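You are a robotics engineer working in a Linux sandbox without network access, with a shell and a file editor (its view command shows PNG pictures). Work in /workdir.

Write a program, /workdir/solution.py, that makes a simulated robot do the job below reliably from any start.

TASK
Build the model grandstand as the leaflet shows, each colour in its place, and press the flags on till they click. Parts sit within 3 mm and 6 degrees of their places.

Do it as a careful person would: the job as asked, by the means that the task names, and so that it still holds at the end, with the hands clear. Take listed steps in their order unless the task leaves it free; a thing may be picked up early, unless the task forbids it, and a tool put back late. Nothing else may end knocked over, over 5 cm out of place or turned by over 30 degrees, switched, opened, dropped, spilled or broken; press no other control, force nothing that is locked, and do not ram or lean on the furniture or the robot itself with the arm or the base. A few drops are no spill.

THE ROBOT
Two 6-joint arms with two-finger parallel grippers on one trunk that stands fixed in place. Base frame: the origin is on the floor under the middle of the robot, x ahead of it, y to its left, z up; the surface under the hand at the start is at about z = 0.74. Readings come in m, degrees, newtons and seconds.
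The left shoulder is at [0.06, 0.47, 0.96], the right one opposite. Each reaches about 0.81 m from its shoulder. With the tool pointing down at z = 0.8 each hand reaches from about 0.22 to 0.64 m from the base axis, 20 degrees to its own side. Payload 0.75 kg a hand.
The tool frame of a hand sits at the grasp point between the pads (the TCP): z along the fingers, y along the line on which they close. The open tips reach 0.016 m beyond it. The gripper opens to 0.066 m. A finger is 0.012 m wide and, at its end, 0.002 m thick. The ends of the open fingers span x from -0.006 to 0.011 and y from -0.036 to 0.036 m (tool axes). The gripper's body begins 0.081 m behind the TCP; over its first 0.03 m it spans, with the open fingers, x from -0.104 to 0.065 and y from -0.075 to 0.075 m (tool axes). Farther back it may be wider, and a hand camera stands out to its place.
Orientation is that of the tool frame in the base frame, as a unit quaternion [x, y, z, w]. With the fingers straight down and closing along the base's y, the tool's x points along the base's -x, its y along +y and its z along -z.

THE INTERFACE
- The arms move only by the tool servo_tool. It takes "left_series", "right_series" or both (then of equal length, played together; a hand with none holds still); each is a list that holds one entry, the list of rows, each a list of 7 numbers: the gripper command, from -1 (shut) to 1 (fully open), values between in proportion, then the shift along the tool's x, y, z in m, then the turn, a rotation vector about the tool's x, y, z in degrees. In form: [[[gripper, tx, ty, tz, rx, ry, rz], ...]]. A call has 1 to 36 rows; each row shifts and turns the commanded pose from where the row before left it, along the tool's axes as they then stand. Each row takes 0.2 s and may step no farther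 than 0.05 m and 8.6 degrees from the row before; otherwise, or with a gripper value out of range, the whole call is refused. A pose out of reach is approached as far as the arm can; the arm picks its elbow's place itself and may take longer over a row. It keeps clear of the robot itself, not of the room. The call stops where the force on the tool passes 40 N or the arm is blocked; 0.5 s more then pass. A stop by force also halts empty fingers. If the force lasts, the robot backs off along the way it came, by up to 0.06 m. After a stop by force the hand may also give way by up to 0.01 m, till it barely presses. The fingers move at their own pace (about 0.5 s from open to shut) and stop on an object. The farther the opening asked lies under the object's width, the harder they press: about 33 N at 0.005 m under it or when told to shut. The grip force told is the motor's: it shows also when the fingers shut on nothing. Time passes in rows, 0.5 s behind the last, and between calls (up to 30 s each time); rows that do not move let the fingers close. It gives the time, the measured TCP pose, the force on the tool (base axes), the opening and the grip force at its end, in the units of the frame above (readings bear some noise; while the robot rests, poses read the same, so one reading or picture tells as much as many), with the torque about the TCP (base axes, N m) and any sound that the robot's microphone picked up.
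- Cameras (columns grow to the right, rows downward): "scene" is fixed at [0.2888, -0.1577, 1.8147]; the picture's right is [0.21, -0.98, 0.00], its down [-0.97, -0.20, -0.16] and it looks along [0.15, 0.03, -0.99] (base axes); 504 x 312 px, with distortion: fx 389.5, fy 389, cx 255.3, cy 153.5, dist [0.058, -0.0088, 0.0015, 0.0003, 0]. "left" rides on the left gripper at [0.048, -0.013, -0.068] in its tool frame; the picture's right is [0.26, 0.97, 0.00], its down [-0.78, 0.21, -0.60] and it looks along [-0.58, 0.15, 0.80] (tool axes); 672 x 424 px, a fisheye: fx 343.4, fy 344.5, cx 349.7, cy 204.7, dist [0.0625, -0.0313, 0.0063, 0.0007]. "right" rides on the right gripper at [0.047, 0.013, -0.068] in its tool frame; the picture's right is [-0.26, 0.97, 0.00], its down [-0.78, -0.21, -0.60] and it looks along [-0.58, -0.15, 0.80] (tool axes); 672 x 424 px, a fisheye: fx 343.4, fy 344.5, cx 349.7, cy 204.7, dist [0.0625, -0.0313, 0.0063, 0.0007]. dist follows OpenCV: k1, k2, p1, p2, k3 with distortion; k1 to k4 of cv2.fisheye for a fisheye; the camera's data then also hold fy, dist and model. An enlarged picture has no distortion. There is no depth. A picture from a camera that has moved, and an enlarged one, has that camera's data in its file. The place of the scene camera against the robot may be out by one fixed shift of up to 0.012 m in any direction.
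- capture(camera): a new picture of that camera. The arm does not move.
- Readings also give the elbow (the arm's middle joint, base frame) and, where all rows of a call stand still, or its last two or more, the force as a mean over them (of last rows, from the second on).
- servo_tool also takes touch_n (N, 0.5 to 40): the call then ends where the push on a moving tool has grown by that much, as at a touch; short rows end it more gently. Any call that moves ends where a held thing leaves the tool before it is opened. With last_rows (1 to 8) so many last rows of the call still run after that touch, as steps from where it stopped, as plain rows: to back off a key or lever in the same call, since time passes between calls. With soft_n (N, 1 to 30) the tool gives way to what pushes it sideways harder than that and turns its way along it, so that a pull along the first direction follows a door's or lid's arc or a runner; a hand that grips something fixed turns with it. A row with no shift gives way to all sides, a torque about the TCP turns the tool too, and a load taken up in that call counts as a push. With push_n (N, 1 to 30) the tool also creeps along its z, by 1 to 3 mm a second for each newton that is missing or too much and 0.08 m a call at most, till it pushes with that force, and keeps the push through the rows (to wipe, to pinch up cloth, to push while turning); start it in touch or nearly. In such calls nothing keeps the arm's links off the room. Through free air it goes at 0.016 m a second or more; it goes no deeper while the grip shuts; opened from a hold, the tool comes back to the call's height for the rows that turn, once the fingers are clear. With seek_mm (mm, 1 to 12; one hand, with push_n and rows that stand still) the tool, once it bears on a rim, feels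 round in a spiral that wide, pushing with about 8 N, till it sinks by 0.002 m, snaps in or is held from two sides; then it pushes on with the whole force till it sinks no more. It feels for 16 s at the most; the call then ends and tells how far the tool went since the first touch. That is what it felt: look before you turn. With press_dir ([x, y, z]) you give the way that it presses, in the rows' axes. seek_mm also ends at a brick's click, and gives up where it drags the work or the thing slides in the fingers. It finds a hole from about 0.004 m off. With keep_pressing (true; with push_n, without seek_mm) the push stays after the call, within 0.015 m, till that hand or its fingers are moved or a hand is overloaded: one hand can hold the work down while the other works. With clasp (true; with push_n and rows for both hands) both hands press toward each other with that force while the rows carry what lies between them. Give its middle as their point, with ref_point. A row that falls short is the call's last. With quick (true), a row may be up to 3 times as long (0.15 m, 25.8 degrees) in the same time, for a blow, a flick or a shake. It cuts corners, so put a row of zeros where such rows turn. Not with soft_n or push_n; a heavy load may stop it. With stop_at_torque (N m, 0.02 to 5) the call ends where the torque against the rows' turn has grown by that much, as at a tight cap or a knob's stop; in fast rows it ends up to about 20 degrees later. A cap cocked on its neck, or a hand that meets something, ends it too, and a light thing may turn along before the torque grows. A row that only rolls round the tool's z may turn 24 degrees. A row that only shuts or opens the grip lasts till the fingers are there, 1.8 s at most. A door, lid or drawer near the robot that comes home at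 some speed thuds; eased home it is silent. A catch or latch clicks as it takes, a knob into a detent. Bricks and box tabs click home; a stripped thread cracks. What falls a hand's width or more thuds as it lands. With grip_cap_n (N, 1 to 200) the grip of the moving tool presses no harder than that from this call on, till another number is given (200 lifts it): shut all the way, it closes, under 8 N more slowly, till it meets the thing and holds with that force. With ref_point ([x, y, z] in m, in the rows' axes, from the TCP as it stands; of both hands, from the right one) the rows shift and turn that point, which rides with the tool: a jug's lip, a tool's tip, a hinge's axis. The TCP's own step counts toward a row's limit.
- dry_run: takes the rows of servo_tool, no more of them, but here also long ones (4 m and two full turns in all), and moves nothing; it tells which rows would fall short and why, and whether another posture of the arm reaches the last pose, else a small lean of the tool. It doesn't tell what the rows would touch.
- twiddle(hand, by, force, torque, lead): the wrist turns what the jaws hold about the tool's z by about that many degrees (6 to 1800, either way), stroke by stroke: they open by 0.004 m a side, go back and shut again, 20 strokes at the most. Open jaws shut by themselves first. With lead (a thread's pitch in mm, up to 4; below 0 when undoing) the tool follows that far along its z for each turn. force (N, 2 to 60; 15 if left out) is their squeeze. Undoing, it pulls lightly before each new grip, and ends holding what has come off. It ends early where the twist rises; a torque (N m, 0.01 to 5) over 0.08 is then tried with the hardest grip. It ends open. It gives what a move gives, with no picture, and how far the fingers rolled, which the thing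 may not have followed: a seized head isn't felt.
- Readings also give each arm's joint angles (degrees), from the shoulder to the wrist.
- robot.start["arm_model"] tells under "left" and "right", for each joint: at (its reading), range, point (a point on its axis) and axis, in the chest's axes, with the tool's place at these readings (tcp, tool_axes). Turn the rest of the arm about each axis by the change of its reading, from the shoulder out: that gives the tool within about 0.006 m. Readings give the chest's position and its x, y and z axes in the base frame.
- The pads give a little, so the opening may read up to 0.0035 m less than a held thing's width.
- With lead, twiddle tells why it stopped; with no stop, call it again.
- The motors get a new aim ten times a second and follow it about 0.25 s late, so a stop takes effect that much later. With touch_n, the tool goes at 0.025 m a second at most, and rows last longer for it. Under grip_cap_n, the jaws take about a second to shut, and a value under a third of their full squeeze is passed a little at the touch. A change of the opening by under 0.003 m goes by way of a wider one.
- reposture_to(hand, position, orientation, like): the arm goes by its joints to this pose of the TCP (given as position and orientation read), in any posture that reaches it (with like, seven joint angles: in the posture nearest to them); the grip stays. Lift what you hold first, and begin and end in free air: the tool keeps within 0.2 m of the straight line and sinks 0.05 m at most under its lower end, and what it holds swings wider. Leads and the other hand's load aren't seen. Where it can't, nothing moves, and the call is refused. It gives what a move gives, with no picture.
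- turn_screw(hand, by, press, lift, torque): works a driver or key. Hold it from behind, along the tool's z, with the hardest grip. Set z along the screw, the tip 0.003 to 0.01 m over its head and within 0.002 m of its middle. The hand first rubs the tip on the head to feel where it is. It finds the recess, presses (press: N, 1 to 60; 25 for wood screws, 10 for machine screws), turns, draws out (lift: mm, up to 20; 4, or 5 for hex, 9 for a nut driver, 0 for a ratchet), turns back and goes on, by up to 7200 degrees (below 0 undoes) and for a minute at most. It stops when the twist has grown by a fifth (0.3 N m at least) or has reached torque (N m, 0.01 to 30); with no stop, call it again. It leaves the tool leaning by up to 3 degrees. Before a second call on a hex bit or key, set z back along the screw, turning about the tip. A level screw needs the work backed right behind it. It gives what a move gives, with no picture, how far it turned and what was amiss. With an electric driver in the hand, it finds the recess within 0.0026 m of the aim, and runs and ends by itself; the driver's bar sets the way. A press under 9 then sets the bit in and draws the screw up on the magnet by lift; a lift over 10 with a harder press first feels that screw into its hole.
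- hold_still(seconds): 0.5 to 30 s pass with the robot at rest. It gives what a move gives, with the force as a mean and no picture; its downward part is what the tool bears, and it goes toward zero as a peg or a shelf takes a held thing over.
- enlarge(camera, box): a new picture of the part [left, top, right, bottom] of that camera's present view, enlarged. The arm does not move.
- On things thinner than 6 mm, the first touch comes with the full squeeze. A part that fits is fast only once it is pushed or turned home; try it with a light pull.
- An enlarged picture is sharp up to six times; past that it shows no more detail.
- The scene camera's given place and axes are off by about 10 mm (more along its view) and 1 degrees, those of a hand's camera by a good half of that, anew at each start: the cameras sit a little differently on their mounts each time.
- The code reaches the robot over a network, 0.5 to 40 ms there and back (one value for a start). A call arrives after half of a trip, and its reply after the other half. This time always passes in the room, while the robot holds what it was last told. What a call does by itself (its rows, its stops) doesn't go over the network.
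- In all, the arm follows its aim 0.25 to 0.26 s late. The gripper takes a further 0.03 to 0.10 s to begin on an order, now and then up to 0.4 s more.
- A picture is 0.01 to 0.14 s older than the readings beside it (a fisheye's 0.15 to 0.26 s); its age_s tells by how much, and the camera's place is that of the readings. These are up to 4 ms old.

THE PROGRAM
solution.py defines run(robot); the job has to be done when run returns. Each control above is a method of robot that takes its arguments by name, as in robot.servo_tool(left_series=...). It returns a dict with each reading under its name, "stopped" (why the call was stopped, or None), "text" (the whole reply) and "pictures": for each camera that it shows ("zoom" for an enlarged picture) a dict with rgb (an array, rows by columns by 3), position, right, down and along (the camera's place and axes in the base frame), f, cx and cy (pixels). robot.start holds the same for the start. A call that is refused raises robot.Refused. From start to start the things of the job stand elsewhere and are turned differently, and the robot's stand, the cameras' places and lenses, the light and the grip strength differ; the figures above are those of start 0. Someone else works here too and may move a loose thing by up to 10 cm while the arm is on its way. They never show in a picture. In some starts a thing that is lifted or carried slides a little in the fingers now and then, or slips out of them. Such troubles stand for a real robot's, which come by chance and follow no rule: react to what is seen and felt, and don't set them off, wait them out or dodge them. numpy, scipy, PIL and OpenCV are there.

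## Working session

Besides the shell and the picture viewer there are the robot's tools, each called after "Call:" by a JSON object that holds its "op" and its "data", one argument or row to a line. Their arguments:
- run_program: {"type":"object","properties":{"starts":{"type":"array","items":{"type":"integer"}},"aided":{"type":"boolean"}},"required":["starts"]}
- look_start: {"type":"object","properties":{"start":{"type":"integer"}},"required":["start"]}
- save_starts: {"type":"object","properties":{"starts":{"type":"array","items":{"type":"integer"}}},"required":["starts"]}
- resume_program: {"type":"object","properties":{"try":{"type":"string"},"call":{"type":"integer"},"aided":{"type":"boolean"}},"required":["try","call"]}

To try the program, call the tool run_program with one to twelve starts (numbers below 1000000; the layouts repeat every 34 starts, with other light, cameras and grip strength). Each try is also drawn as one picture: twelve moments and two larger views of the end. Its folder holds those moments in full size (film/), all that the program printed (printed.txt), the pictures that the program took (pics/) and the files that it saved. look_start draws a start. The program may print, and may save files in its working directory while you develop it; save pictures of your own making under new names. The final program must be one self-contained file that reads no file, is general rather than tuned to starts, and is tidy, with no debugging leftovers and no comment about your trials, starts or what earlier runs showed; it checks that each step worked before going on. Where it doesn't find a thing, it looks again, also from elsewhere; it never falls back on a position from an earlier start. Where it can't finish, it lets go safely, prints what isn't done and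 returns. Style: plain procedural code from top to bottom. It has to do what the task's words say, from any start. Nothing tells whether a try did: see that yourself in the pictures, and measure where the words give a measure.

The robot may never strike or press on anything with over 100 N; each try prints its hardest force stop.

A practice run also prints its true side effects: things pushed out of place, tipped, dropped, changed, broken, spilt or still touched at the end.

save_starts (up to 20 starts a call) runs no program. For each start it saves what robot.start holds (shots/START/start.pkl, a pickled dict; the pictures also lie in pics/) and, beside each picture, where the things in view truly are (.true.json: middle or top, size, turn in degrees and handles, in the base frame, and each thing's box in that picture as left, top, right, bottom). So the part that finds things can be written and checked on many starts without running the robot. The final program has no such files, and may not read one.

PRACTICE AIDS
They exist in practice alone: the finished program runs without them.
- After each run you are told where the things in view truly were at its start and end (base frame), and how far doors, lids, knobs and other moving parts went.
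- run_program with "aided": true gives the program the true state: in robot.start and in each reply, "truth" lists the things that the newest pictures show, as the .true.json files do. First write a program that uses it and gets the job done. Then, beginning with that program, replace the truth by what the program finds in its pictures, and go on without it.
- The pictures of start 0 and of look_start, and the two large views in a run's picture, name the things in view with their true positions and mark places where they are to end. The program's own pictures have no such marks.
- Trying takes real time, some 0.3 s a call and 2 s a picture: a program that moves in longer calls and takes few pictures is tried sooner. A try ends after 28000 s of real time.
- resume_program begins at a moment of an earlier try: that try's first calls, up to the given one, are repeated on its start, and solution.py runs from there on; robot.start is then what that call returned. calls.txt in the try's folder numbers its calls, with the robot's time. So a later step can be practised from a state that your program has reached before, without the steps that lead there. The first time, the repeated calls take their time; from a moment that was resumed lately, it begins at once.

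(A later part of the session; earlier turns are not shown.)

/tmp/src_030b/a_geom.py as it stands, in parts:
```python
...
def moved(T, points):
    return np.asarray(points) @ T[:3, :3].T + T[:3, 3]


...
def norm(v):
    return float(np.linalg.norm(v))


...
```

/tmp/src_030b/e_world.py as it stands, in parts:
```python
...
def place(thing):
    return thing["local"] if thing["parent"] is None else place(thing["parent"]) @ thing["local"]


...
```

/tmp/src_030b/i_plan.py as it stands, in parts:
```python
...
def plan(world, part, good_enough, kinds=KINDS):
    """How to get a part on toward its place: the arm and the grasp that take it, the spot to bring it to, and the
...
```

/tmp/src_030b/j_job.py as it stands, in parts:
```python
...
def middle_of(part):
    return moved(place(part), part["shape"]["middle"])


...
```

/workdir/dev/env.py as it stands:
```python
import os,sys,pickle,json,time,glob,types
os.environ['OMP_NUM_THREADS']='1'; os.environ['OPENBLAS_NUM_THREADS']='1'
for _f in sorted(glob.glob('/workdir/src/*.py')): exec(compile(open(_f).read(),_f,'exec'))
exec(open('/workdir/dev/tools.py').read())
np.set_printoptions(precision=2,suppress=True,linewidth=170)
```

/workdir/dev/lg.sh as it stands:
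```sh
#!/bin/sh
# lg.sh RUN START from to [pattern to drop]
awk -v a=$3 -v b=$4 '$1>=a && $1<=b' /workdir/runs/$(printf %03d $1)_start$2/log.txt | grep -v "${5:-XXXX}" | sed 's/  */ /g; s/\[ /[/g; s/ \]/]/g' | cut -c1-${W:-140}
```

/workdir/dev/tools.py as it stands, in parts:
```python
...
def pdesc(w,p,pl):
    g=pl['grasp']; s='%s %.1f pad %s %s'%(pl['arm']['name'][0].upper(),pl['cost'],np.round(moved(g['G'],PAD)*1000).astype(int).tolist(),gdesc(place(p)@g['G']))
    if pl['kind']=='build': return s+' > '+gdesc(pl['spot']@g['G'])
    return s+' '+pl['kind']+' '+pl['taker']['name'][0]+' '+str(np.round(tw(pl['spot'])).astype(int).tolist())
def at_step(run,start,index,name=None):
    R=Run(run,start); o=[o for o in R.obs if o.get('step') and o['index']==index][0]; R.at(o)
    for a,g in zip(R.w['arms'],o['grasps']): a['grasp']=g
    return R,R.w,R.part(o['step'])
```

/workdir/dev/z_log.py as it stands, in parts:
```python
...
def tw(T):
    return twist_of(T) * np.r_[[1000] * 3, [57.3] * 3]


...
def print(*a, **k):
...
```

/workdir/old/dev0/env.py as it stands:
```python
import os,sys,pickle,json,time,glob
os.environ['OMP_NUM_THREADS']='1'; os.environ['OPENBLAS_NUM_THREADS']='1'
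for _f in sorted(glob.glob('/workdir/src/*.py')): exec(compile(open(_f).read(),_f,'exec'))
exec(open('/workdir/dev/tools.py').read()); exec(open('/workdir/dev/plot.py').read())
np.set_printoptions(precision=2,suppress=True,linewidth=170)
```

View /workdir/runs/031_start107/film.png

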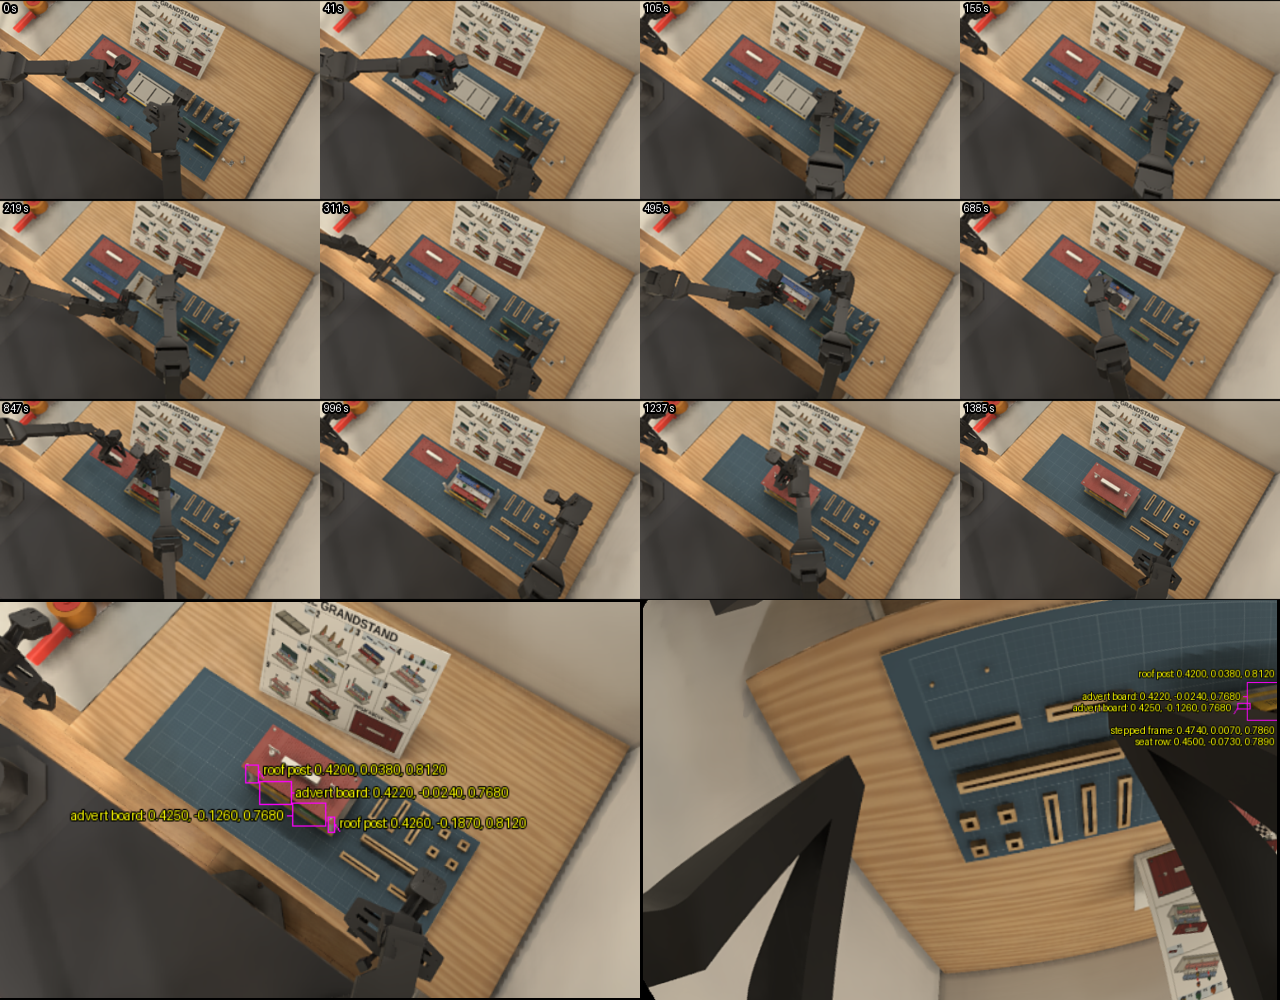

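```bash
cd /workdir && W=170 dev/lg.sh 31 107 424 440 'fit.*\(kit\|plate\)' | head -40; echo; W=170 dev/lg.sh 31 113 515 527 'fit.*\(kit\|plate\)' | head -24; echo;  W=170 dev/lg.sh 31 113 716 735 'fit.*\(kit\|plate\)' | head -40
```

```text
 424 689.5 fit 424 R green board score 0.38 n 51 strain 4.6 d [0.36 0. -0.05 0.03 1.8 -0.57] sd [0.23 0.31 0.34 1. 0.41 0.17]
 424 689.5 fit 424 R green board score 0.74 n 55 strain 8.4 d [5.36 6.56 -2.86 1.23 -0.21 1.49] sd [0.26 1.57 2.5 3.6 0.32 0.25]
 425 691.1 drive r 2 free miss [-0.93 -0.31 -0.49] 0.60 F [-7.1 -2.9 2.6] w 23.9
 426 693.1 drive r 5 free miss [6.76 -0.25 8.43] 1.28 F [0.5 -0.8 22.8] w 24.2
 427 693.1 fit 427 R green board score 0.33 n 100 strain 9.4 d [-0.24 -0.87 -3.85 8.39 -0.17 0.13] sd [0.21 0.82 1.06 1.28 0.24 0.2]
 428 694.5 drive r 1 free miss [7.66 0.16 9.56] 1.60 F [1. -2.2 26.7] w 23.9
 429 695.6 drive r 1 free miss [7.96 0.34 9.45] 1.75 F [2.5 -2.6 26.6] w 23.6
 430 696.8 drive r 1 free miss [7.97 0.35 9.46] 1.71 F [-1.4 -5.1 27.3] w 23.6
 431 697.9 drive r 1 free miss [8.17 0.33 9.45] 1.87 F [5.7 -3. 28.2] w 23.6
 432 699.1 drive r 1 free miss [8.06 0.44 9.45] 1.75 F [2.8 -3.8 27.6] w 23.6
 433 700.2 drive r 1 free miss [7.96 0.44 9.45] 1.75 F [2.7 -3.7 30.] w 23.6
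 434 701.4 drive r 1 free miss [7.96 0.44 9.35] 1.75 F [6.6 -3.2 33.1] w 23.6
 435 702.6 drive r 1 free miss [6.06 0.59 9.37] 1.31 F [0.8 -4.8 31.7] w 23.9
 435 702.6 TROUBLE the fingers don't get to the green board
 436 703.7 drive r 1 CONTACT miss [0.09 -0.02 0.28] 0.28 F [-1.5 -3.4 9.8] w 23.9
 437 705.7 drive r 5 free miss [-3.75 2.41 -4.65] 0.75 F [-0.5 -0.4 -7.1] w 23.9
 437 705.7 STEP green board
 437 705.7 PLAN green board right 2.7 pad [0. -30.67 29.] w 4.0 tilt 1 az 80 build 
 437 705.7 fingers r 24.0 -> 23.9
 438 713.4 drive r 29 free miss [-7.52 4.99 -7.32] 1.25 F [-5.9 -4.4 3.1] w 23.9
 439 713.4 fit 439 R green board score 0.55 n 64 strain 29.5 d [0.02 -4.12 -11.1 7.74 -0.72 -0.05] sd [0.17 0.21 0.31 0.65 0.29 0.12]
 439 713.4 fit 439 R green board score 0.75 n 109 strain 13.5 d [3.59 -2.97 -12.46 -1.27 -6.37 -1.37] sd [0.38 0.91 1.21 1.46 0.7 0.09]
 440 715.9 drive r 6 free miss [-4.21 2.22 -1.75] 0.82 F [8.8 2.6 -2.5] w 23.9

 515 860.3 drive r 2 free miss [0.41 0.92 0.55] 0.19 F [2.5 2. 2.9] w 29.9
 516 862.4 drive r 6 free miss [-0.05 0.57 -0.14] 0.15 F [2.5 1. 3.8] w 29.9
 517 862.4 fit 517 R back left post score 0.71 n 132 strain 2.4 d [0.08 0.01 -0.32 -0.21 -0. 0.01] sd [0.11 0.31 0.12 0.27 0.07 0.43]
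 518 863.7 drive r 1 free miss [-0.27 0.33 -0.97] 0.39 F [-4.7 -1.7 2.4] w 29.9
 519 864.8 drive r 1 free miss [-0.05 -0.16 0.38] 0.23 F [-0.2 0.2 -0.4] w 29.9
 520 865.8 fingers r 0.0 -> 8.9
 521 867.9 drive r 6 CONTACT miss [-0.82 0.74 -1.84] 0.27 F [-1. -0.4 -6.1] w 8.9
 522 867.9 fit 522 R back left post score 0.77 n 122 strain 0.2 d [0.12 0.12 -0.1 -0.17 -0.04 -0.15] sd [0.26 1.44 0.13 0.75 0.14 0.7]
 522 867.9 PLAN back left post right 2.4 pad [-0.05 -0.92 104.17] w 10.0 tilt 44 az -89 build 
 522 867.9 TROUBLE the right arm has no free way
 524 881.8 drive r 3 CONTACT miss [0.35 0.54 -0.56] 0.34 F [2.4 -0.3 -5.1] w 8.9
 524 881.8 STEP back left post
 524 881.8 PLAN back left post right 2.4 pad [-0.05 -0.92 104.17] w 10.0 tilt 44 az -88 build 
 526 906.3 drive r 70 free miss [-0.48 -1.4 -0.04] 0.27 F [-15.3 -12.7 0.4] w 8.9
 527 911.0 drive l 18 free miss [0.25 2.08 -0.09] 0.29 F [-7.3 5.3 3.6] w 66.0
 527 911.0 fingers l 66.0 -> 66.0

 716 1221.9 drive l 26 free miss [0.67 -0.05 0.16] 0.48 F [-4.3 7.4 3.4] w 33.3
 717 1221.9 fit 717 L roof score 0.00 n 0 strain 0.0 d [0. 0. 0. 0. 0. 0.] sd [0.77 0.57 0.76 0.61 0.61 0.56]
 717 1221.9 fit 717 L left flag score 0.66 n 180 strain 7.9 d [-5.62 0.87 1.15 0.57 0.87 0.3] sd [0.15 0.2 0.9 0.27 0.23 0.33]
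 718 1221.9 fit 718 L roof score 0.00 n 0 strain 0.0 d [0. -0. 0. 0. 0. 0.] sd [0.84 0.94 1.03 0.81 0.6 0.6]
 718 1221.9 fit 718 L left flag score 0.64 n 179 strain 3.1 d [-0.14 0.19 0.7 0.02 0.25 -0.19] sd [0.08 0.12 0.63 0.17 0.13 0.18]
 720 1224.8 drive l 2 free miss [0.5 0.21 -1.41] 0.34 F [1.7 -2.4 3.2] w 33.3
 721 1227.4 drive l 8 free miss [2.21 -1.01 1.99] 0.97 F [-4.7 9.6 6.1] w 33.3
 722 1227.4 fit 722 L roof score 0.00 n 0 strain 0.0 d [0. 0. 0. 0. 0. 0.] sd [1.48 1.77 1.57 0.72 0.63 0.63]
 722 1227.4 fit 722 L left flag score 0.69 n 155 strain 6.9 d [0.73 2. -1.71 -0.21 0.2 -0.19] sd [0.08 0.09 0.32 0.15 0.13 0.22]
 723 1228.7 drive l 1 free miss [1.86 -2.04 3.94] 1.42 F [-0.3 0.5 7.2] w 33.0
 724 1229.8 drive l 1 free miss [1.24 -1.51 3.99] 0.39 F [-4.5 8.5 5.5] w 33.2
 725 1230.9 drive l 1 free miss [1.34 -1.78 3.83] 0.50 F [0.5 0.2 8.6] w 33.3
 726 1232.0 drive l 1 free miss [1.51 -1.66 3.67] 0.59 F [3. -2.7 8.9] w 33.3
 727 1233.2 drive l 1 free miss [1.54 -1.55 3.62] 0.67 F [2.8 -2.6 8.5] w 33.3
 728 1234.3 drive l 1 free miss [1.64 -1.63 3.58] 0.73 F [3.8 -3.4 9.] w 33.4
 729 1235.4 drive l 1 free miss [1.32 -1.37 3.41] 1.16 F [0.3 -0.4 7.8] w 33.0
 730 1236.5 drive l 1 free miss [0.65 -1.64 1.18] 0.39 F [1.7 -2.4 0.5] w 33.3
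 730 1236.5 TROUBLE the fingers don't get to the left flag
 731 1237.7 drive l 1 CONTACT miss [-0.38 0.4 0.01] 0.36 F [-2.2 4.3 0.1] w 33.4
 732 1240.4 drive l 9 free miss [-2.39 1.96 -5.25] 0.42 F [6. -9.9 -6.7] w 33.3
 732 1240.4 STEP left flag
 732 1240.4 PLAN left flag left 2.7 pad [0. 0. 10.] w 13.0 tilt 28 az -90 build 
 732 1240.4 fingers l 33.0 -> 33.3
 734 1250.7 drive l 40 free miss [-3.3 -5.16 -6.24] 1.67 F [2.6 -2.6 3.1] w 33.3
 735 1250.7 fit 735 L roof score 0.00 n 0 strain 0.0 d [0. 0. 0. 0. 0. 0.] sd [0.57 0.44 0.39 0.5 0.54 0.51]
 735 1250.7 fit 735 L left flag score 0.27 n 253 strain 12.2 d [1.04 -1.05 0.83 0.59 1. 0.3] sd [0.18 0.41 0.3 0.42 0.19 0.27]
 735 1250.7 fit 735 L left flag score 0.81 n 254 strain 2.6 d [5.04 0.19 -0.6 -1.82 -0.96 -1.11] sd [0.1 0.33 0.28 0.55 0.21 0.38]
```

```bash
cd /workdir && cat src/g_move.py src/f_room.py
```

```text
# ---------------------------------------------------------------- moving

JITTER = np.array([0.07, 0.15, 0.2, 0.12, 0.15, 0.12])
CLOSE_ENOUGH = np.array([0.03, 0.05, 0.05, 0.08, 0.08, 0.1])


def line(A, B, step):
    """Poses from A (left out) to B, at most a step apart."""
    shift, turn = B[:3, 3] - A[:3, 3], turn_of(inv(A) @ B)
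    count = int(max(norm(shift), norm(turn) * 0.0057) / step) + 1
    return np.array([pose(shift * k / count) @ A @ pose(turn=turn * k / count) for k in range(1, count + 1)])


def send(world, arm, commands, still):
    """Plays the commanded poses, in steps rounded as the robot rounds them, and then some rows of rest."""
    rows = []
    for target in commands:
        for T in line(arm["command"], target, 0.047):
            step = inv(arm["command"]) @ T
            shift, turn = step[:3, 3].round(4), turn_of(step).round(2)
            rows.append([arm["grip"], *shift.tolist(), *turn.tolist()])
            arm["command"] = arm["command"] @ pose(shift, turn)
    rows += [[arm["grip"], 0, 0, 0, 0, 0, 0]] * still
    for first in range(0, len(rows), 36):
        reply = world["robot"].servo_tool(**{arm["name"] + "_series": [rows[first:first + 36]]})
        for each in world["arms"]:
            note(world, each, reply)
        if reply["stopped"]:
            arm["command"] = arm["reading"]
        if arm["held"] and arm["held"]["clicks"] and re.search("snap|click", reply["text"].partition("heard")[2]):
            arm["held"]["clicked"] = True
        need(not reply["stopped"], f"the {arm['name']} arm was stopped: {reply['stopped']}")
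        need(all(each["width"] > 1 * MM for each in world["arms"] if each["held"]), "a part has slipped from the fingers")
    return reply


def drive(world, arm, Ts, free=True):
    """Moves the tool through poses, with commands that make up for the arm's weight and friction.
    A move through free air also corrects each joint's trim and friction, by a Kalman filter of its own."""
    path, start, way, commands = readings_for(arm, Ts), arm["joints"], np.zeros(6), []
    at = start
    arm["lag doubt"] += np.diag([0.003, 0.0007]) ** 2 * min(np.abs(path[-1] - at).max(), 40) ** 2
    for q in path:
        moves = np.abs(q - at) > CLOSE_ENOUGH
        way, at = np.where(moves, np.sign(q - at), way), np.where(moves, q, at)
        commands.append(forward(arm, q + droop(arm, q) + arm["lag"][:, 0] + arm["lag"][:, 1] * way)[0])
    reply = send(world, arm, commands, 2)
    if free:
        went = np.where(way, way, np.sign(arm["joints"] - start) * (np.abs(arm["joints"] - start) > 0.2))
        h = np.c_[np.abs(went), went]
        Ph = np.einsum("jab,jb->ja", arm["lag doubt"], h)
        gain = Ph / (np.sum(Ph * h, 1) + JITTER ** 2)[:, None]
        short = path[-1] - arm["joints"] - arm["lag"][:, 1] * (went - way)
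        arm["lag"] = arm["lag"] + gain * np.clip(short, -0.6, 0.6)[:, None]
        arm["lag doubt"] = arm["lag doubt"] - gain[:, :, None] * Ph[:, None]
    return reply


def miss(A, B, points):
    """How far, at most, the points lie apart under two poses."""
    return np.linalg.norm(moved(A, points) - moved(B, points), axis=1).max()


def settle(world, arm, T, across, along):
    """Corrects the tool's pose till its pads lie where the pose T puts them, within so many mm across and along
    the fingers. A small miss across them is made up by the wrist alone, which moves more finely than the arm."""
    wrist = pose((0, 0, -arm["stem"]))
    for leniency in np.linspace(1, 2, 8):
        now = place(arm["hand"])
        off = moved(inv(now) @ T, PAD) - PAD
        if abs(off[2]) > leniency * along * MM or norm(off[:2]) > 5 * MM:
            drive(world, arm, T[None], not arm["held"])
        elif norm(off[:2]) > leniency * across * MM:
            turn = np.degrees(np.cross(UP, off)) / (arm["stem"] + PAD[2])
            drive(world, arm, (now @ wrist @ pose(turn=turn) @ inv(wrist))[None], not arm["held"])
        else:
            break


def slide(world, arm, T, step=0.008, free=True):
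    """Moves the tool along a straight line."""
    return drive(world, arm, line(place(arm["hand"]), T, step), free)


def set_fingers(world, arm, width):
    grip = float(np.clip(2 * width / OPEN - 1, -1, 1))
    if abs(grip - arm["grip"]) > 0.01:
        arm["grip"] = grip
        send(world, arm, [], 1)


def travel(world, arm, T):
    """Takes the tool to a pose along a free way; the other arm makes room if need be."""
    way, other = route(world, arm, T, 100), other_arm(world, arm)
    if way is None and miss(place(other["hand"]), home(other), PAD[None]) > 0.03:
        aside = route(world, other, home(other), 300)
        need(aside is not None, "the arms are in each other's way")
        drive(world, other, aside)
    if way is None:
        way = route(world, arm, T, 400)
    need(way is not None, f"the {arm['name']} arm has no free way")
    drive(world, arm, way)


def go_home(world, arm):
    if miss(place(arm["hand"]), home(arm), PAD[None]) > 0.03:
        travel(world, arm, home(arm))


# ---------------------------------------------------------------- room to move

FAR = 0.04
SIGHT = about(0, 19.0)


def hand_clouds(Ts, width):
    """Points on the gripper at many poses, piece by piece, each with the room that it needs."""
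    shift = Ts[:, None, :3, 1] * np.reshape(width, (-1, 1, 1)) / 2
    return [(swept(Ts, points) + side * shift, pad) for points, side, pad in gripper_skin()]


def arm_clouds(arm, Ts, width, load=None):
    """The same with the forearm, and with the part that the hand carries."""
    _, elbow, wrist, _ = forward(arm, joints_for(arm, Ts)[0])
    clouds = hand_clouds(Ts, width) + [(np.linspace(elbow, wrist, 7, axis=1), 0.05)]
    return clouds + ([(swept(Ts @ load["local"], load["shape"]["skin"]), 0.0)] if load else [])


def clearance(clouds, solids):
    """For each pose, the least distance between its points and the solids."""
    least = np.full(len(clouds[0][0]), FAR)
    low, high = np.array([s["corners"].min(0) for s in solids]), np.array([s["corners"].max(0) for s in solids])
    for cloud, pad in clouds:
        gaps = np.maximum(low - cloud.max(1)[:, None], cloud.min(1)[:, None] - high).max(-1) - pad
        for k in np.flatnonzero((gaps < least[:, None]).any(0)):
            near = (gaps[:, k] < least) & (least > -5 * MM)
            least[near] = np.minimum(least[near], -depth_in(solids[k], cloud[near]).max(1) - pad)
    return least


def surroundings(world, arm, *without):
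    """The obstacles and the other arm."""
    other = other_arm(world, arm)
    return obstacles(world, *without) + arm_solids(world, other, place(other["hand"]))


def aimed(position, yaw=0.0, tilt=0.0):
    """The tool pointing down, tilted away from the robot and then turned."""
    return poses(about(2, yaw) @ about(1, 180.0 - tilt), position)


def home(arm):
    return aimed((0.27, np.copysign(0.40, arm["shoulder"][1]), 1.03))


def way_through(arm, stops):
    """Tool poses in small steps of the joints through the stops, and the length of each step."""
    q = joints_for(arm, np.array(stops))[0]
    steps = [q[:1]] + [np.linspace(a, b, int(np.abs(b - a).max() / 1.5) + 3)[1:] for a, b in zip(q, q[1:])]
    Ts = forward(arm, np.concatenate(steps))[0]
    reach = 0.07 + (2 * arm["held"]["shape"]["radius"] if arm["held"] else 0)
    shifts = np.linalg.norm(np.diff(Ts[:, :3, 3], axis=0), axis=1)
    turns = Rotation.from_matrix(np.swapaxes(Ts[:-1, :3, :3], 1, 2) @ Ts[1:, :3, :3]).magnitude()
    return Ts, np.maximum(shifts + reach * turns, 0.26 * turns)


def quickest(arm, ways, solids):
    """The quickest free one of the ways, at a speed that suits the room along it, as one pose for each row."""
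    best, least = None, np.inf
    for Ts, lengths in sorted((way_through(arm, stops) for stops in ways), key=lambda way: way[1].sum()):
        if lengths.sum() / 0.03 > 0.8 * least:
            break
        room = clearance(arm_clouds(arm, Ts, arm["width"], arm["held"]), solids)
        travelled = np.r_[0, np.cumsum(lengths)]
        wanted = np.minimum(room[0] + 0.15 * travelled, room[-1] + 0.15 * (travelled[-1] - travelled)) - 2 * MM
        rows = np.r_[0, np.cumsum(lengths / np.clip(0.8 * np.minimum(room[1:], room[:-1]), 0.005, 0.03))]
        cost = rows[-1] + 15 * max(0, (np.minimum(wanted, 0.015) - room).max() / MM)
        if (room > np.minimum(wanted, 0.007)).all() and cost < least:
            least, count = cost, int(rows[-1]) + 1
            at = np.interp(np.r_[1:count, count - 0.3, count] / count * rows[-1], rows, np.arange(len(rows)))
            q = joints_for(arm, Ts)[0]
            best = forward(arm, np.transpose([np.interp(at, np.arange(len(q)), joint) for joint in q.T]))[0]
    return best


def route(world, arm, goal, detours=0):
    """A free way to a tool pose, or None. Where the plain ways are blocked, so many random detours are tried."""
    start, solids = place(arm["hand"]), surroundings(world, arm, arm["held"])

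    def lifted(T, height, inward):
        return pose(height * (UP + inward * unit((arm["shoulder"] - T[:3, 3]) * (1, 1, 0)))) @ T

    def reachable(options):
        return [stops for stops in options if all(joints_for(arm, T)[1] > -2 for T in stops)]

    def detour():
        a, b = joints_for(arm, np.array([start, goal]))[0]
        T = forward(arm, a + RANDOM.uniform(size=6) * (b - a) + RANDOM.normal(size=6) * (10, 8, 8, 15, 15, 20))[0]
        return [lifted(T, RANDOM.uniform(0.03, 0.2), RANDOM.uniform(-0.3, 0.7))]

    firsts, lasts = (reachable([[]] + [[lifted(T, *lift)] for lift in ((0.04, 0), (0.09, 0), (0.09, 0.6), (0.17, 0.4))]
                               + [[T @ pose((0, 0, -0.05)), lifted(T @ pose((0, 0, -0.05)), 0.06, 0.3)]]) for T in (start, goal))
    way = quickest(arm, [[start, *first, *middle, *last[::-1], goal]
                         for first in firsts for middle in ([], [home(arm)]) for last in lasts], solids)
    if way is None and detours:
        way = quickest(arm, [[start, *firsts[RANDOM.integers(len(firsts))], *middle, *lasts[RANDOM.integers(len(lasts))][::-1], goal]
                             for middle in reachable([detour() for _ in range(detours)])], solids)
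    return way


def viewpoints(world, arm, points, distance, slopes, solids, across=()):
    """Tool poses from which the arm's camera sees the points past its open fingers, with their costs, best first.
    Slopes are the heights of view to choose from, the best one first; `across` holds lines of sight to differ from."""
    middle, whole, mount = points.mean(0), world["robot"].start["pictures"][arm["name"]], arm["camera"]["local"]
    far, slope, bearing, roll = np.meshgrid(distance * np.array([1, 1.25, 1.6, 2.1]), slopes, np.arange(0, 360, 15.0),
                                            np.arange(0, 360, 20.0), indexing="ij")
    R = about(2, bearing) @ about(1, 90.0 + slope) @ about(2, roll)
    cameras = poses(R @ SIGHT.T, middle - far[..., None] * R[..., 2]).reshape(-1, 4, 4)
    Ts = cameras @ inv(mount)
    q, room = joints_for(arm, Ts)
    cost = (2 * np.log(far / distance) + ((slope - slopes[0]) / 40) ** 2).ravel()
    cost += np.exp(-room / 5) + np.abs(q - arm["joints"]).max(1) / 250
    ids = np.flatnonzero(room > 2)
    eyes, which = np.unique(cameras[ids, :3, 3].round(6), axis=0, return_inverse=True)
    free = np.array([~shaded(solids, eye, points + 3 * MM * unit(eye - points)) for eye in eyes]).reshape(-1, len(points))[which]
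    P = (points - cameras[ids, None, :3, 3]) @ cameras[ids, :3, :3]
    free &= in_picture(whole, to_pixels(whole, P), 10)
    free &= ~shaded(gripper_solids(inv(mount), OPEN, 2 * MM)[:8], np.zeros(3), P.reshape(-1, 3)).reshape(free.shape)
    cost[ids] -= 3 * np.log(free.mean(1) + 0.02)
    sights = unit(middle - cameras[ids, :3, 3])
    for sight in across:
        cost[ids] += 2 * (sights @ sight) ** 6 + 0.5 * (sights @ sight) ** 2
    ids = ids[np.argsort(cost[ids])[:400]]
    room = clearance(arm_clouds(arm, Ts[ids], OPEN), solids)
    cost[ids] += 40 * (FAR - room)
    ids = ids[room > 0.02]
    ids = ids[np.argsort(cost[ids])]
    return Ts[ids], cost[ids]
```

```bash
cd /workdir && for s in 47 48; do echo == $s; grep "STEP\|TROUBLE\|PLAN orange\|HUNT\|pin.*orange" runs/029_start$s/log.txt | sed 's/  */ /g' | awk '{k=$3$4$5$6; if(k!=p) print; p=k}' | cut -c1-140 | sed -n '8,48p'; done; cat src/i_plan.py
```

```text
== 47
 214 340.4 STEP white row
 246 388.3 STEP blue row
 297 473.6 STEP yellow figure
 328 524.1 STEP green figure
 364 582.8 STEP orange figure
 364 582.8 PLAN orange figure NONE
 364 582.8 PLAN orange figure right 11.8 pad [ 0.5 -4.5 16.6] w 10.0 tilt 15 az -37 rest [ 369. -302. 754. -88. -24. 24.] 
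 364 582.8 PLAN orange figure NONE
 364 582.8 TROUBLE no hand can bring the orange figure to its place
 364 582.8 STEP orange figure
 373 635.6 HUNT orange figure True [ 142.65 -322.77 -16.54 -49.47 93.94 -94.7 ]
 373 635.6 PLAN orange figure NONE
 373 635.6 PLAN orange figure right 12.0 pad [ 0.5 -4.5 16.6] w 10.0 tilt 15 az -36 rest [ 369. -302. 754. -88. -24. 24.] 
 373 635.6 PLAN orange figure NONE
 373 635.6 TROUBLE no hand can bring the orange figure to its place
 373 635.6 STEP wall
 410 714.4 STEP yellow board
 439 764.9 STEP green board
 469 810.4 STEP back left post
 536 920.6 STEP front left post
 571 979.0 STEP back right post
 604 1034.0 STEP front right post
 645 1095.7 STEP orange figure
 654 1119.0 HUNT orange figure True [ 142.74 -323.19 -16.81 -49.2 93.81 -94.53]
 654 1119.0 PLAN orange figure right 22.0 pad [ 0.5 -4.5 16.6] w 10.0 tilt 15 az -35 rest [ 369. -301. 754. -88. -24. 24.] 
 674 1159.8 STEP orange figure
 674 1159.8 PLAN orange figure right 6.9 pad [ 0.5 -3. 18.1] w 10.0 tilt 45 az -59 rest [ 357. -347. 746. 0. -0. -150.] 
 693 1198.2 STEP orange figure
 693 1198.2 PLAN orange figure right 2.1 pad [ 0.5 0. 16.6] w 15.0 tilt 29 az -149 build 
 734 1270.3 STEP roof
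 765 1318.1 STEP left flag
 801 1377.5 STEP right flag
 876 1513.1 TROUBLE the right flag doesn't sit right
 876 1513.1 STEP right flag
 889 1557.5 HUNT right flag True [ 2.11 -89.72 103.64 0.14 0.3 -0.12]
== 48
 266 402.3 STEP yellow figure
 302 451.5 STEP green figure
 337 507.9 STEP orange figure
 337 507.9 PLAN orange figure NONE
 337 507.9 PLAN orange figure right 7.2 pad [ 2.5 0. 14.35] w 15.0 tilt 29 az 54 rest [ 372. -236. 746. -0. -0. 1.] 
 337 507.9 PLAN orange figure NONE
 337 507.9 TROUBLE no hand can bring the orange figure to its place
 337 507.9 STEP orange figure
 346 562.9 HUNT orange figure True [ 137.95 -382.96 -19.09 -26.57 8.92 -141.85]
 346 562.9 PLAN orange figure NONE
 346 562.9 PLAN orange figure right 6.9 pad [ 2.5 0. 14.35] w 15.0 tilt 30 az 57 rest [ 372. -236. 746. -0. -0. 1.] 
 346 562.9 PLAN orange figure NONE
 346 562.9 TROUBLE no hand can bring the orange figure to its place
 346 562.9 STEP wall
 383 645.6 STEP yellow board
 418 696.0 STEP green board
 454 748.7 STEP back left post
 521 851.3 STEP front left post
 555 905.6 STEP back right post
 600 971.6 STEP front right post
 638 1029.6 STEP orange figure
 647 1048.8 HUNT orange figure True [ 138.28 -383.12 -19.45 -26.01 7.49 -142.15]
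 647 1048.8 PLAN orange figure right 5.9 pad [ 2.5 0. 14.35] w 15.0 tilt 29 az 55 rest [ 407. -289. 747. -0. 0. 151.] 
 669 1087.4 STEP orange figure
 669 1087.4 PLAN orange figure right 2.5 pad [-1.5 0. 16.6] w 15.0 tilt 44 az 150 build 
 715 1170.6 STEP roof
 746 1217.0 STEP left flag
 803 1308.1 STEP right flag


# ---------------------------------------------------------------- choosing grasps

KINDS = ("build", "rest", "park", "hand")
MAT_SPOTS = np.array([(x, y, MAT) for x in (-160, -120, -30, 60) for y in range(-380, 400, 54)]) * MM
ROOF_SPOTS = np.array([(-42, y, 4) for y in (-80, -25, 25, 80)]) * MM


def places_along(a, b):
    """Places for a finger's pad between two edges."""
    insets = np.array([3, 4.5] if b - a < 0.02 else [4.5, 8]) * MM
    insets = insets[insets < (b - a) / 2 - 0.7 * MM]
    return np.r_[a + insets, b - insets, np.linspace(a, b, 2 * int((b - a) / 0.035) + 3)[1:-1]]


def with_room(shape, grasps):
    """Those grasps in which the open hand keeps off the part, each with how far it backs off to be clear of it."""
    for back in (0, 0.012, 0.03):
        clouds = hand_clouds(grasps["G"] @ pose((0, 0, -back)), grasps["width"] + 2 * GAP)
        grasps = some(grasps, clearance(clouds, shape["bulk"]) > 2.2 * MM)
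    skin = swept(inv(grasps["G"]), shape["skin"])
    between = np.where(np.abs(skin[..., 0] - PAD[0]) < 0.02, 0.016 - skin[..., 2], 0).max(1)
    return dict(grasps, back=np.maximum(between + 0.012, 0.03))


def grasps_of(shape):
    """All useful ways to pinch a part squarely: the tool's pose in the part's frame, the width between the fingers
    and a cost."""
    if "grasps" in shape:
        return shape["grasps"]
    pad = np.array([(-4.7, 0, 3.3), (4.7, 0, 3.3), (-3, 0, -2), (3, 0, -2), (0, 0, 1)]) * MM
    found = []
    for *spans, axis, turn, penalty in shape["pinches"]:
        low, high = np.array(spans).T * MM
        lines = [places_along(a, b) for a, b in zip(low, high)]
        lines[axis] = [(low[axis] + high[axis]) / 2]
        facing = np.roll(np.eye(3), axis - 1, axis=0)
        R = np.concatenate([facing @ about(1, np.arange(0, 360, 15.0)) @ about(2, flip) for flip in (0.0, 180.0)])
        Gs = poses(R, np.array(list(itertools.product(*lines)))[:, None]).reshape(-1, 4, 4)
        inside = np.delete(np.minimum(swept(Gs, pad) - low, high - swept(Gs, pad)), axis, -1).min(-1)
        Gs = pose(turn=(0, 0, turn)) @ Gs
        cost = penalty + np.mean(np.clip(1 - inside / (2 * MM), 0, 2.5) ** 2, 1)
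        cost += np.sum(((Gs[:, :3, 3] - shape["hold"][0]) / shape["hold"][1]) ** 2, 1)
        keep = cost < cost.min() + 3.5
        found.append((Gs[keep] @ pose(-PAD), np.full(keep.sum(), high[axis] - low[axis]), cost[keep]))
    Gs, width, cost = map(np.concatenate, zip(*found))
    shape["grasps"] = with_room(shape, dict(G=Gs, width=width, cost=cost, square=Gs, narrow=width))
    return shape["grasps"]


def slanted_grasps(shape):
    """Pinches that meet the part's faces at a slant. Each keeps the square one, and its width, that it may end as."""
    square, found = grasps_of(shape), []
    square = some(square, square["cost"] < square["cost"].min() + 1.5)
    for slant, axis, back in itertools.product((-24, -12, 12, 24), np.eye(3)[::2], (0, 2.5 * MM)):
        Gs = square["G"] @ pose(PAD, slant * axis) @ pose(-PAD - back * UP)
        x, y, z = np.moveaxis(swept(inv(Gs), shape["skin"]) - PAD, -1, 0)
        touched = (np.abs(x) < 7 * MM) & (np.abs(z + 5 * MM) < 9 * MM)
        low, high = np.where(touched, y, 0).min(1), np.where(touched, y, 0).max(1)
        Gs[:, :3, 3] += Gs[:, :3, 1] * (low + high)[:, None] / 2
        cost = square["cost"] + 2 + abs(slant) / 6 + 0.5 * back / MM
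        found.append(some(dict(square, G=Gs, width=np.maximum(high - low, square["width"]), cost=cost), high - low > 0.9 * square["width"]))
    return with_room(shape, {key: np.concatenate([each[key] for each in found]) for key in square})


def some(grasps, ids):
    return {key: value[ids] for key, value in grasps.items()}


def reach_costs(arm, Ts, back, lift):
    """What it costs the arm to come to each tool pose from behind and to leave it upward; infinite out of reach."""
    body = np.concatenate([piece["corners"] for piece, side, _ in gripper() if not side])
    cost = np.full(Ts.shape[:-2], np.inf)
    above = (Ts[..., 2, :3] @ body.T).min(-1) + Ts[..., 2, 3] > TABLE_TOP + 5 * MM
    Ts, back = Ts[above], np.broadcast_to(back, above.shape)[above]
    q, room = joints_for(arm, Ts)
    room = np.min([room] + [joints_for(arm, T)[1] for T in (Ts @ poses(np.eye(3), -back[:, None] * UP), raised(Ts, lift))], 0)
    stretch = 2 * np.exp((14 + arm["bend"] - q[:, 2]).clip(None, 0) / 14)
    cost[above] = np.where(room > 0, 1.2 * np.exp(-room.clip(0) / 6) + stretch + 0.6 * (1 + Ts[:, 2, 2]), np.inf)
    return cost


def room_on_way(arm, Ts, grasps, lift, solids):
    """How near the hand comes to the solids on that way."""
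    wide = grasps["width"] + 2 * GAP
    room = clearance(arm_clouds(arm, Ts, wide), solids)
    for share, height in ((0.3, 0), (0.6, 0), (1, 0), (0, lift / 2), (0, lift)):
        fits = room > -1 * MM
        if fits.any():
            on_way = raised(Ts @ poses(np.eye(3), -share * grasps["back"][:, None] * UP), height)[fits]
            room[fits] = np.minimum(room[fits], clearance(arm_clouds(arm, on_way, (wide if share else grasps["width"])[fits]), solids) - 2 * MM * share)
    return room


def room_costs(arm, Ts, grasps, lift, solids):
    """What it costs that the hand comes near other things, above all near those that a touch would tip over."""
    room = room_on_way(arm, Ts, grasps, lift, solids)
    cost = np.where(room > -1 * MM, 2.5 * np.exp(-room / (1.5 * MM)) + np.exp(-room / (8 * MM)), np.inf)
    fits, frail = np.isfinite(cost), [s for s in solids if s["frail"]]
    if frail and fits.any():
        cost[fits] += 10 * np.exp(-room_on_way(arm, Ts[fits], some(grasps, fits), lift, frail) / (4 * MM))
    return cost


def costs_at(arm, T, grasps, lift, solids, most=500):
    """For each grasp, what it costs the arm to take the part from the pose T, or to leave it there."""
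    Ts = T @ grasps["G"]
    cost = reach_costs(arm, Ts, grasps["back"], lift)
    order = np.argsort(cost + grasps["cost"])[:np.isfinite(cost).sum()]
    out = np.full(len(Ts), np.inf)
    for first in range(0, len(order), 300):
        if np.isfinite(out).sum() < most:
            ids = order[first:first + 300]
            out[ids] = cost[ids] + room_costs(arm, Ts[ids], some(grasps, ids), lift, solids)
    return out


def alike(Gs, G, turn):
    """Which of the grasps pinch the part near where G does, and are turned less than about so many degrees from it."""
    apart = np.linalg.norm(Gs[:, :3, 3] + Gs[:, :3, :3] @ PAD - moved(G, PAD), axis=1)
    return (np.abs(Gs[:, :3, :3] - G[:3, :3]).max((1, 2)) < np.radians(turn)) & (apart < 0.02)


def varied(grasps, cost, count):
    """The cheapest grasps, passing over those much like a cheaper one."""
    cost, ids = cost.copy(), []
    while len(ids) < count and np.isfinite(cost).any():
        ids.append(cost.argmin())
        cost[alike(grasps["G"], grasps["G"][ids[-1]], 6)] = np.inf
    return np.array(ids, int)


def goals_of(part):
    return [part["goal"] @ pose(turn=(0, 0, turn)) for turn in part["shape"]["turns"]]


def lift_of(part):
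    return part["shape"]["sink"] + 18 * MM


def free_spots(world, part, solids):
    """Poses in which the part can rest on clear places of the mat. A flag can also stand on the finished roof,
    where a hand that lies nearly level has room."""
    shape, yaws = part["shape"], about(2, np.arange(0, 360, 30.0))
    rests = [rest for rest in shape["rests"] if shape["stands"] or rest[2, 2] < 0.9]
    Ts = place(world["kit"]) @ (poses(yaws, MAT_SPOTS[:, None]).reshape(-1, 1, 4, 4) @ rests).reshape(-1, 4, 4)
    Ts = Ts[clearance([(swept(Ts, shape["skin"]), 0.0)], standing(world, solids)) > 0.018]
    if part["clicks"] and part["support"]["built"]:
        Ts = np.concatenate([Ts, place(part["support"]) @ poses(yaws, ROOF_SPOTS[:, None]).reshape(-1, 4, 4)])
    return Ts


def vacant_places(world, part):
    """The places on the base plate that wait for parts of the same shape."""
    return np.array([place(other["support"]) @ goal for other in world["parts"] for goal in goals_of(other)
                     if other["shape"] is part["shape"] and other is not part and not other["built"]]).reshape(-1, 4, 4)


def air_spots(part):
    """Poses in free air between the two arms."""
    turns = Rotation.create_group("I").as_matrix()
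    turns = np.concatenate([about(2, np.arange(0, 360, 30.0)), turns])
    middles = np.array([(x, y, z) for x in (0.32, 0.4) for y in (-0.08, 0.0, 0.08) for z in (0.87, 0.93)])
    return (poses(turns, middles[:, None]) @ pose(-part["shape"]["middle"])).reshape(-1, 4, 4)


def hands_apart(first, second):
    """The room between two hands on one part, for each pair of their grasps."""
    room = np.zeros((len(first["G"]), len(second["G"])))
    for k, (G, width, back) in enumerate(zip(first["G"], first["width"], first["back"])):
        solids = gripper_solids(G, width + GAP) + gripper_solids(G @ pose((0, 0, -back / 2)), width + 2 * GAP)
        room[k] = np.min([clearance(hand_clouds(second["G"] @ poses(np.eye(3), -share * second["back"][:, None] * UP),
                                                second["width"] + 2 * GAP), solids) for share in (0, 0.5, 1)], 0)
    return room


def best_relay(part, giver, first, taker, second, spots, kind, solids):
    """The cheapest way to pass the part from one of the first grasps to one of the second, at one of the spots.
    A part that can't tip over may be let go a little above the mat."""
    in_air, drop = kind == "hand", 3 * MM * (kind == "rest" and not part["shape"]["frail"])
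    first, second = (some(grasps, varied(grasps, grasps["cost"], 60 if in_air else 120)) for grasps in (first, second))
    if not (len(first["G"]) and len(second["G"]) and len(spots)):
        return dict(kind=kind, cost=np.inf)
    pair = first["cost"][:, None] + second["cost"]
    if in_air:
        room = hands_apart(first, second)
        pair = pair + 1.5 + np.where(room > 2 * MM, 3 * np.exp(-room / (6 * MM)), np.inf)
    lift = 0.0 if in_air else lift_of(part)
    give, take = (reach_costs(arm, spots[:, None] @ grasps["G"], grasps["back"], lift) for arm, grasps in ((giver, first), (taker, second)))
    extra = 1.5 + (1 - spots[:, 2, 2]) * (0.3 if in_air else 1)
    best = dict(cost=np.inf)
    bounds = np.array([(pair + a[:, None] + b).min() for a, b in zip(give, take)]) + extra
    for k in np.argsort(bounds)[:60]:
        if bounds[k] + 0.8 >= best["cost"]:
            break
        if in_air and clearance([(swept(spots[k:k + 1], part["shape"]["skin"]), 0.0)], solids)[0] < 0.025:
            continue
        for arm, grasps, cost, spot in ((giver, first, give[k], raised(spots[k], drop)), (taker, second, take[k], spots[k])):
            ids = np.flatnonzero(np.isfinite(cost))
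            cost[ids] += room_costs(arm, spot @ grasps["G"][ids], some(grasps, ids), lift, solids)
        total = pair + give[k][:, None] + take[k] + extra[k]
        i, j = np.unravel_index(total.argmin(), total.shape)
        if total[i, j] < best["cost"]:
            best = dict(cost=total[i, j], arm=giver, grasp=some(first, i), spot=spots[k], taker=taker, regrasp=some(second, j))
    return dict(best, kind=kind)


def relays(world, part, takes, costs_on, solids):
    """Plans that change the grip: the part is rested, parked in a vacant place or handed over, and then taken
    with a grasp that has the given costs from there on."""
    places = dict(rest=free_spots(world, part, solids), park=vacant_places(world, part), hand=air_spots(part))
    return [best_relay(part, arm, own, taker, dict(grasps_of(part["shape"]), cost=cost), spots, kind, solids)
            for taker, cost in zip(world["arms"], costs_on) for arm, own in takes for kind, spots in places.items()
            if kind != "hand" or arm is not taker]


def ways_to_take(world, part, grasps, solids):
    """For each arm that can take the part, or for the one that holds it, the grasps with their costs."""
    for arm in world["arms"]:
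        if arm["held"] is part:
            return [(arm, some(dict(arm["grasp"], G=inv(part["local"]), cost=np.float64(0)), None))]
    costs = [grasps["cost"] + costs_at(arm, place(part), grasps, lift_of(part), solids, 1500) for arm in world["arms"]]
    return [(arm, some(dict(grasps, cost=cost), np.isfinite(cost))) for arm, cost in zip(world["arms"], costs) if np.isfinite(cost).any()]


def plan(world, part, good_enough, kinds=KINDS):
    """How to get a part on toward its place: the arm and the grasp that take it, the spot to bring it to, and the
    cost, which is infinite if there is no way. Unless it can go straight there at a cost that is good enough,
    changes of grip are weighed too, after them slanted grasps, and last any move that leaves it easier to take."""
    def wary(grasps):
        return dict(grasps, cost=grasps["cost"] + 2 * sum(alike(grasps["G"], G, 22) for G in part["failed"]))

    def best():
        return min([each for each in plans if each["kind"] in kinds], key=lambda each: each["cost"], default=dict(cost=np.inf))

    grasps, solids, lift = wary(grasps_of(part["shape"])), obstacles(world, part), lift_of(part)
    goals = [place(part["support"]) @ goal for goal in goals_of(part)]
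    takes, plans = ways_to_take(world, part, grasps, solids), []
    for (arm, own), goal in itertools.product(takes, goals):
        cost = own["cost"] + costs_at(arm, goal, own, lift, solids, 200)
        plans.append(dict(cost=cost.min(), arm=arm, grasp=some(own, cost.argmin()), spot=goal, kind="build"))
    socketed = not part["shape"]["stands"] and part["parent"] is world["kit"] and place(part)[2, 2] > 0.9
    if best()["cost"] > good_enough:
        placing = grasps["cost"] + [np.min([costs_at(arm, goal, grasps, lift, solids, 400) for goal in goals], 0) for arm in world["arms"]]
        plans += relays(world, part, takes, placing, solids)
        if best()["cost"] > 18 and part["parent"] is world["kit"] and not socketed:
            slanted = ways_to_take(world, part, wary(slanted_grasps(part["shape"])), solids)
            plans += relays(world, part, slanted, placing, solids)
            takes += slanted
    if best()["cost"] > (20 if part["shape"]["stands"] else 30) and not socketed:
        handy = np.where((grasps["G"][:, 2, 2] < -0.6) | (not part["shape"]["stands"]), 12 + grasps["cost"], np.inf)
        plans += relays(world, part, takes, [handy] * 2, solids)
    return best()
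```

```bash
cd /workdir && cat > /tmp/a.py <<'E'
exec(open('/workdir/dev/env.py').read())
def without(parts, *gone): return [each for each in parts if all(each is not one for one in gone)]
for run,s,i in ((29,47,364),(29,48,337)):
    R,w,part=at_step(run,s,i)
    print(s,tw(part['local']), place(w['kit'])[:3,3])
    def helps(gone): return plan(dict(w, parts=without(w["parts"], *gone)), part, 7)["cost"]
    near = sorted((each for each in without(w["parts"], part) if each["known"] and not each["built"]),
                  key=lambda each: np.linalg.norm(moved(place(each), each["shape"]["skin"]) - middle_of(part), axis=1).min())[:5]
    print([e['name'] for e in near])
    for e in near:
        t=time.time(); pl=plan(w,e,0,['rest']); pb=plan(w,e,7)
        print(' ',e['name'],'alone helps %.1f'%helps([e]),'rest',pdesc(w,e,pl) if np.isfinite(pl['cost']) else None,'| build',pdesc(w,e,pb) if np.isfinite(pb['cost']) else None,'%.0fs'%(time.time()-t))
E
python /tmp/a.py
```

```text
47 [ 141.77 -323.69  -14.85  -48.66   94.64  -95.25] [ 0.52 -0.07  0.76]
['front left post', 'front right post', 'back left post', 'back right post', 'wall']
  front left post alone helps inf rest R 11.9 pad [0, 0, 104] tilt 45 az 90 rest l [355, 201, 751, 0, 127, -127] | build R 1.6 pad [0, 0, 104] tilt 30 az 0 > tilt 30 az 90 12s
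  front right post alone helps inf rest None | build R 0.6 pad [0, 0, 98] tilt 15 az 0 > tilt 15 az 0 9s
  back left post alone helps inf rest R 9.3 pad [0, 0, 108] tilt 59 az -89 rest l [409, 118, 751, 81, -46, -46] | build R 4.1 pad [0, 0, 98] tilt 44 az -89 park l [464, 41, 752, 0, 0, -180] 13s
  back right post alone helps inf rest R 8.2 pad [0, 0, 108] tilt 59 az -89 rest r [411, -213, 751, 53, -90, -90] | build R 0.9 pad [0, 0, 108] tilt 15 az 90 > tilt 15 az 0 9s
  wall alone helps inf rest None | build R 1.7 pad [0, 0, 96] tilt 45 az 90 > tilt 45 az 90 6s
48 [ 141.48 -383.56  -22.48  -27.43    8.49 -143.73] [ 0.53 -0.02  0.76]
['front right post', 'front left post', 'back right post', 'back left post', 'wall']
  front right post alone helps inf rest None | build R 0.7 pad [0, 0, 98] tilt 15 az 0 > tilt 15 az 0 10s
  front left post alone helps inf rest R 11.9 pad [0, 0, 104] tilt 44 az 90 rest l [364, 202, 751, -1, 127, -127] | build R 3.3 pad [0, 0, 104] tilt 44 az 90 > tilt 44 az 90 10s
  back right post alone helps inf rest R 9.5 pad [0, 0, 108] tilt 60 az -89 rest r [418, 65, 751, 81, -46, -46] | build R 1.1 pad [0, 0, 104] tilt 29 az 90 > tilt 30 az 0 9s
  back left post alone helps inf rest R 10.6 pad [0, 0, 104] tilt 44 az 90 rest l [364, 202, 751, -1, 127, -127] | build R 4.9 pad [0, 0, 98] tilt 15 az 0 park l [475, -129, 752, 0, 0, 1] 14s
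  wall alone helps inf rest None | build R 3.3 pad [0, -32, 96] tilt 44 az 90 > tilt 44 az 90 6s
```

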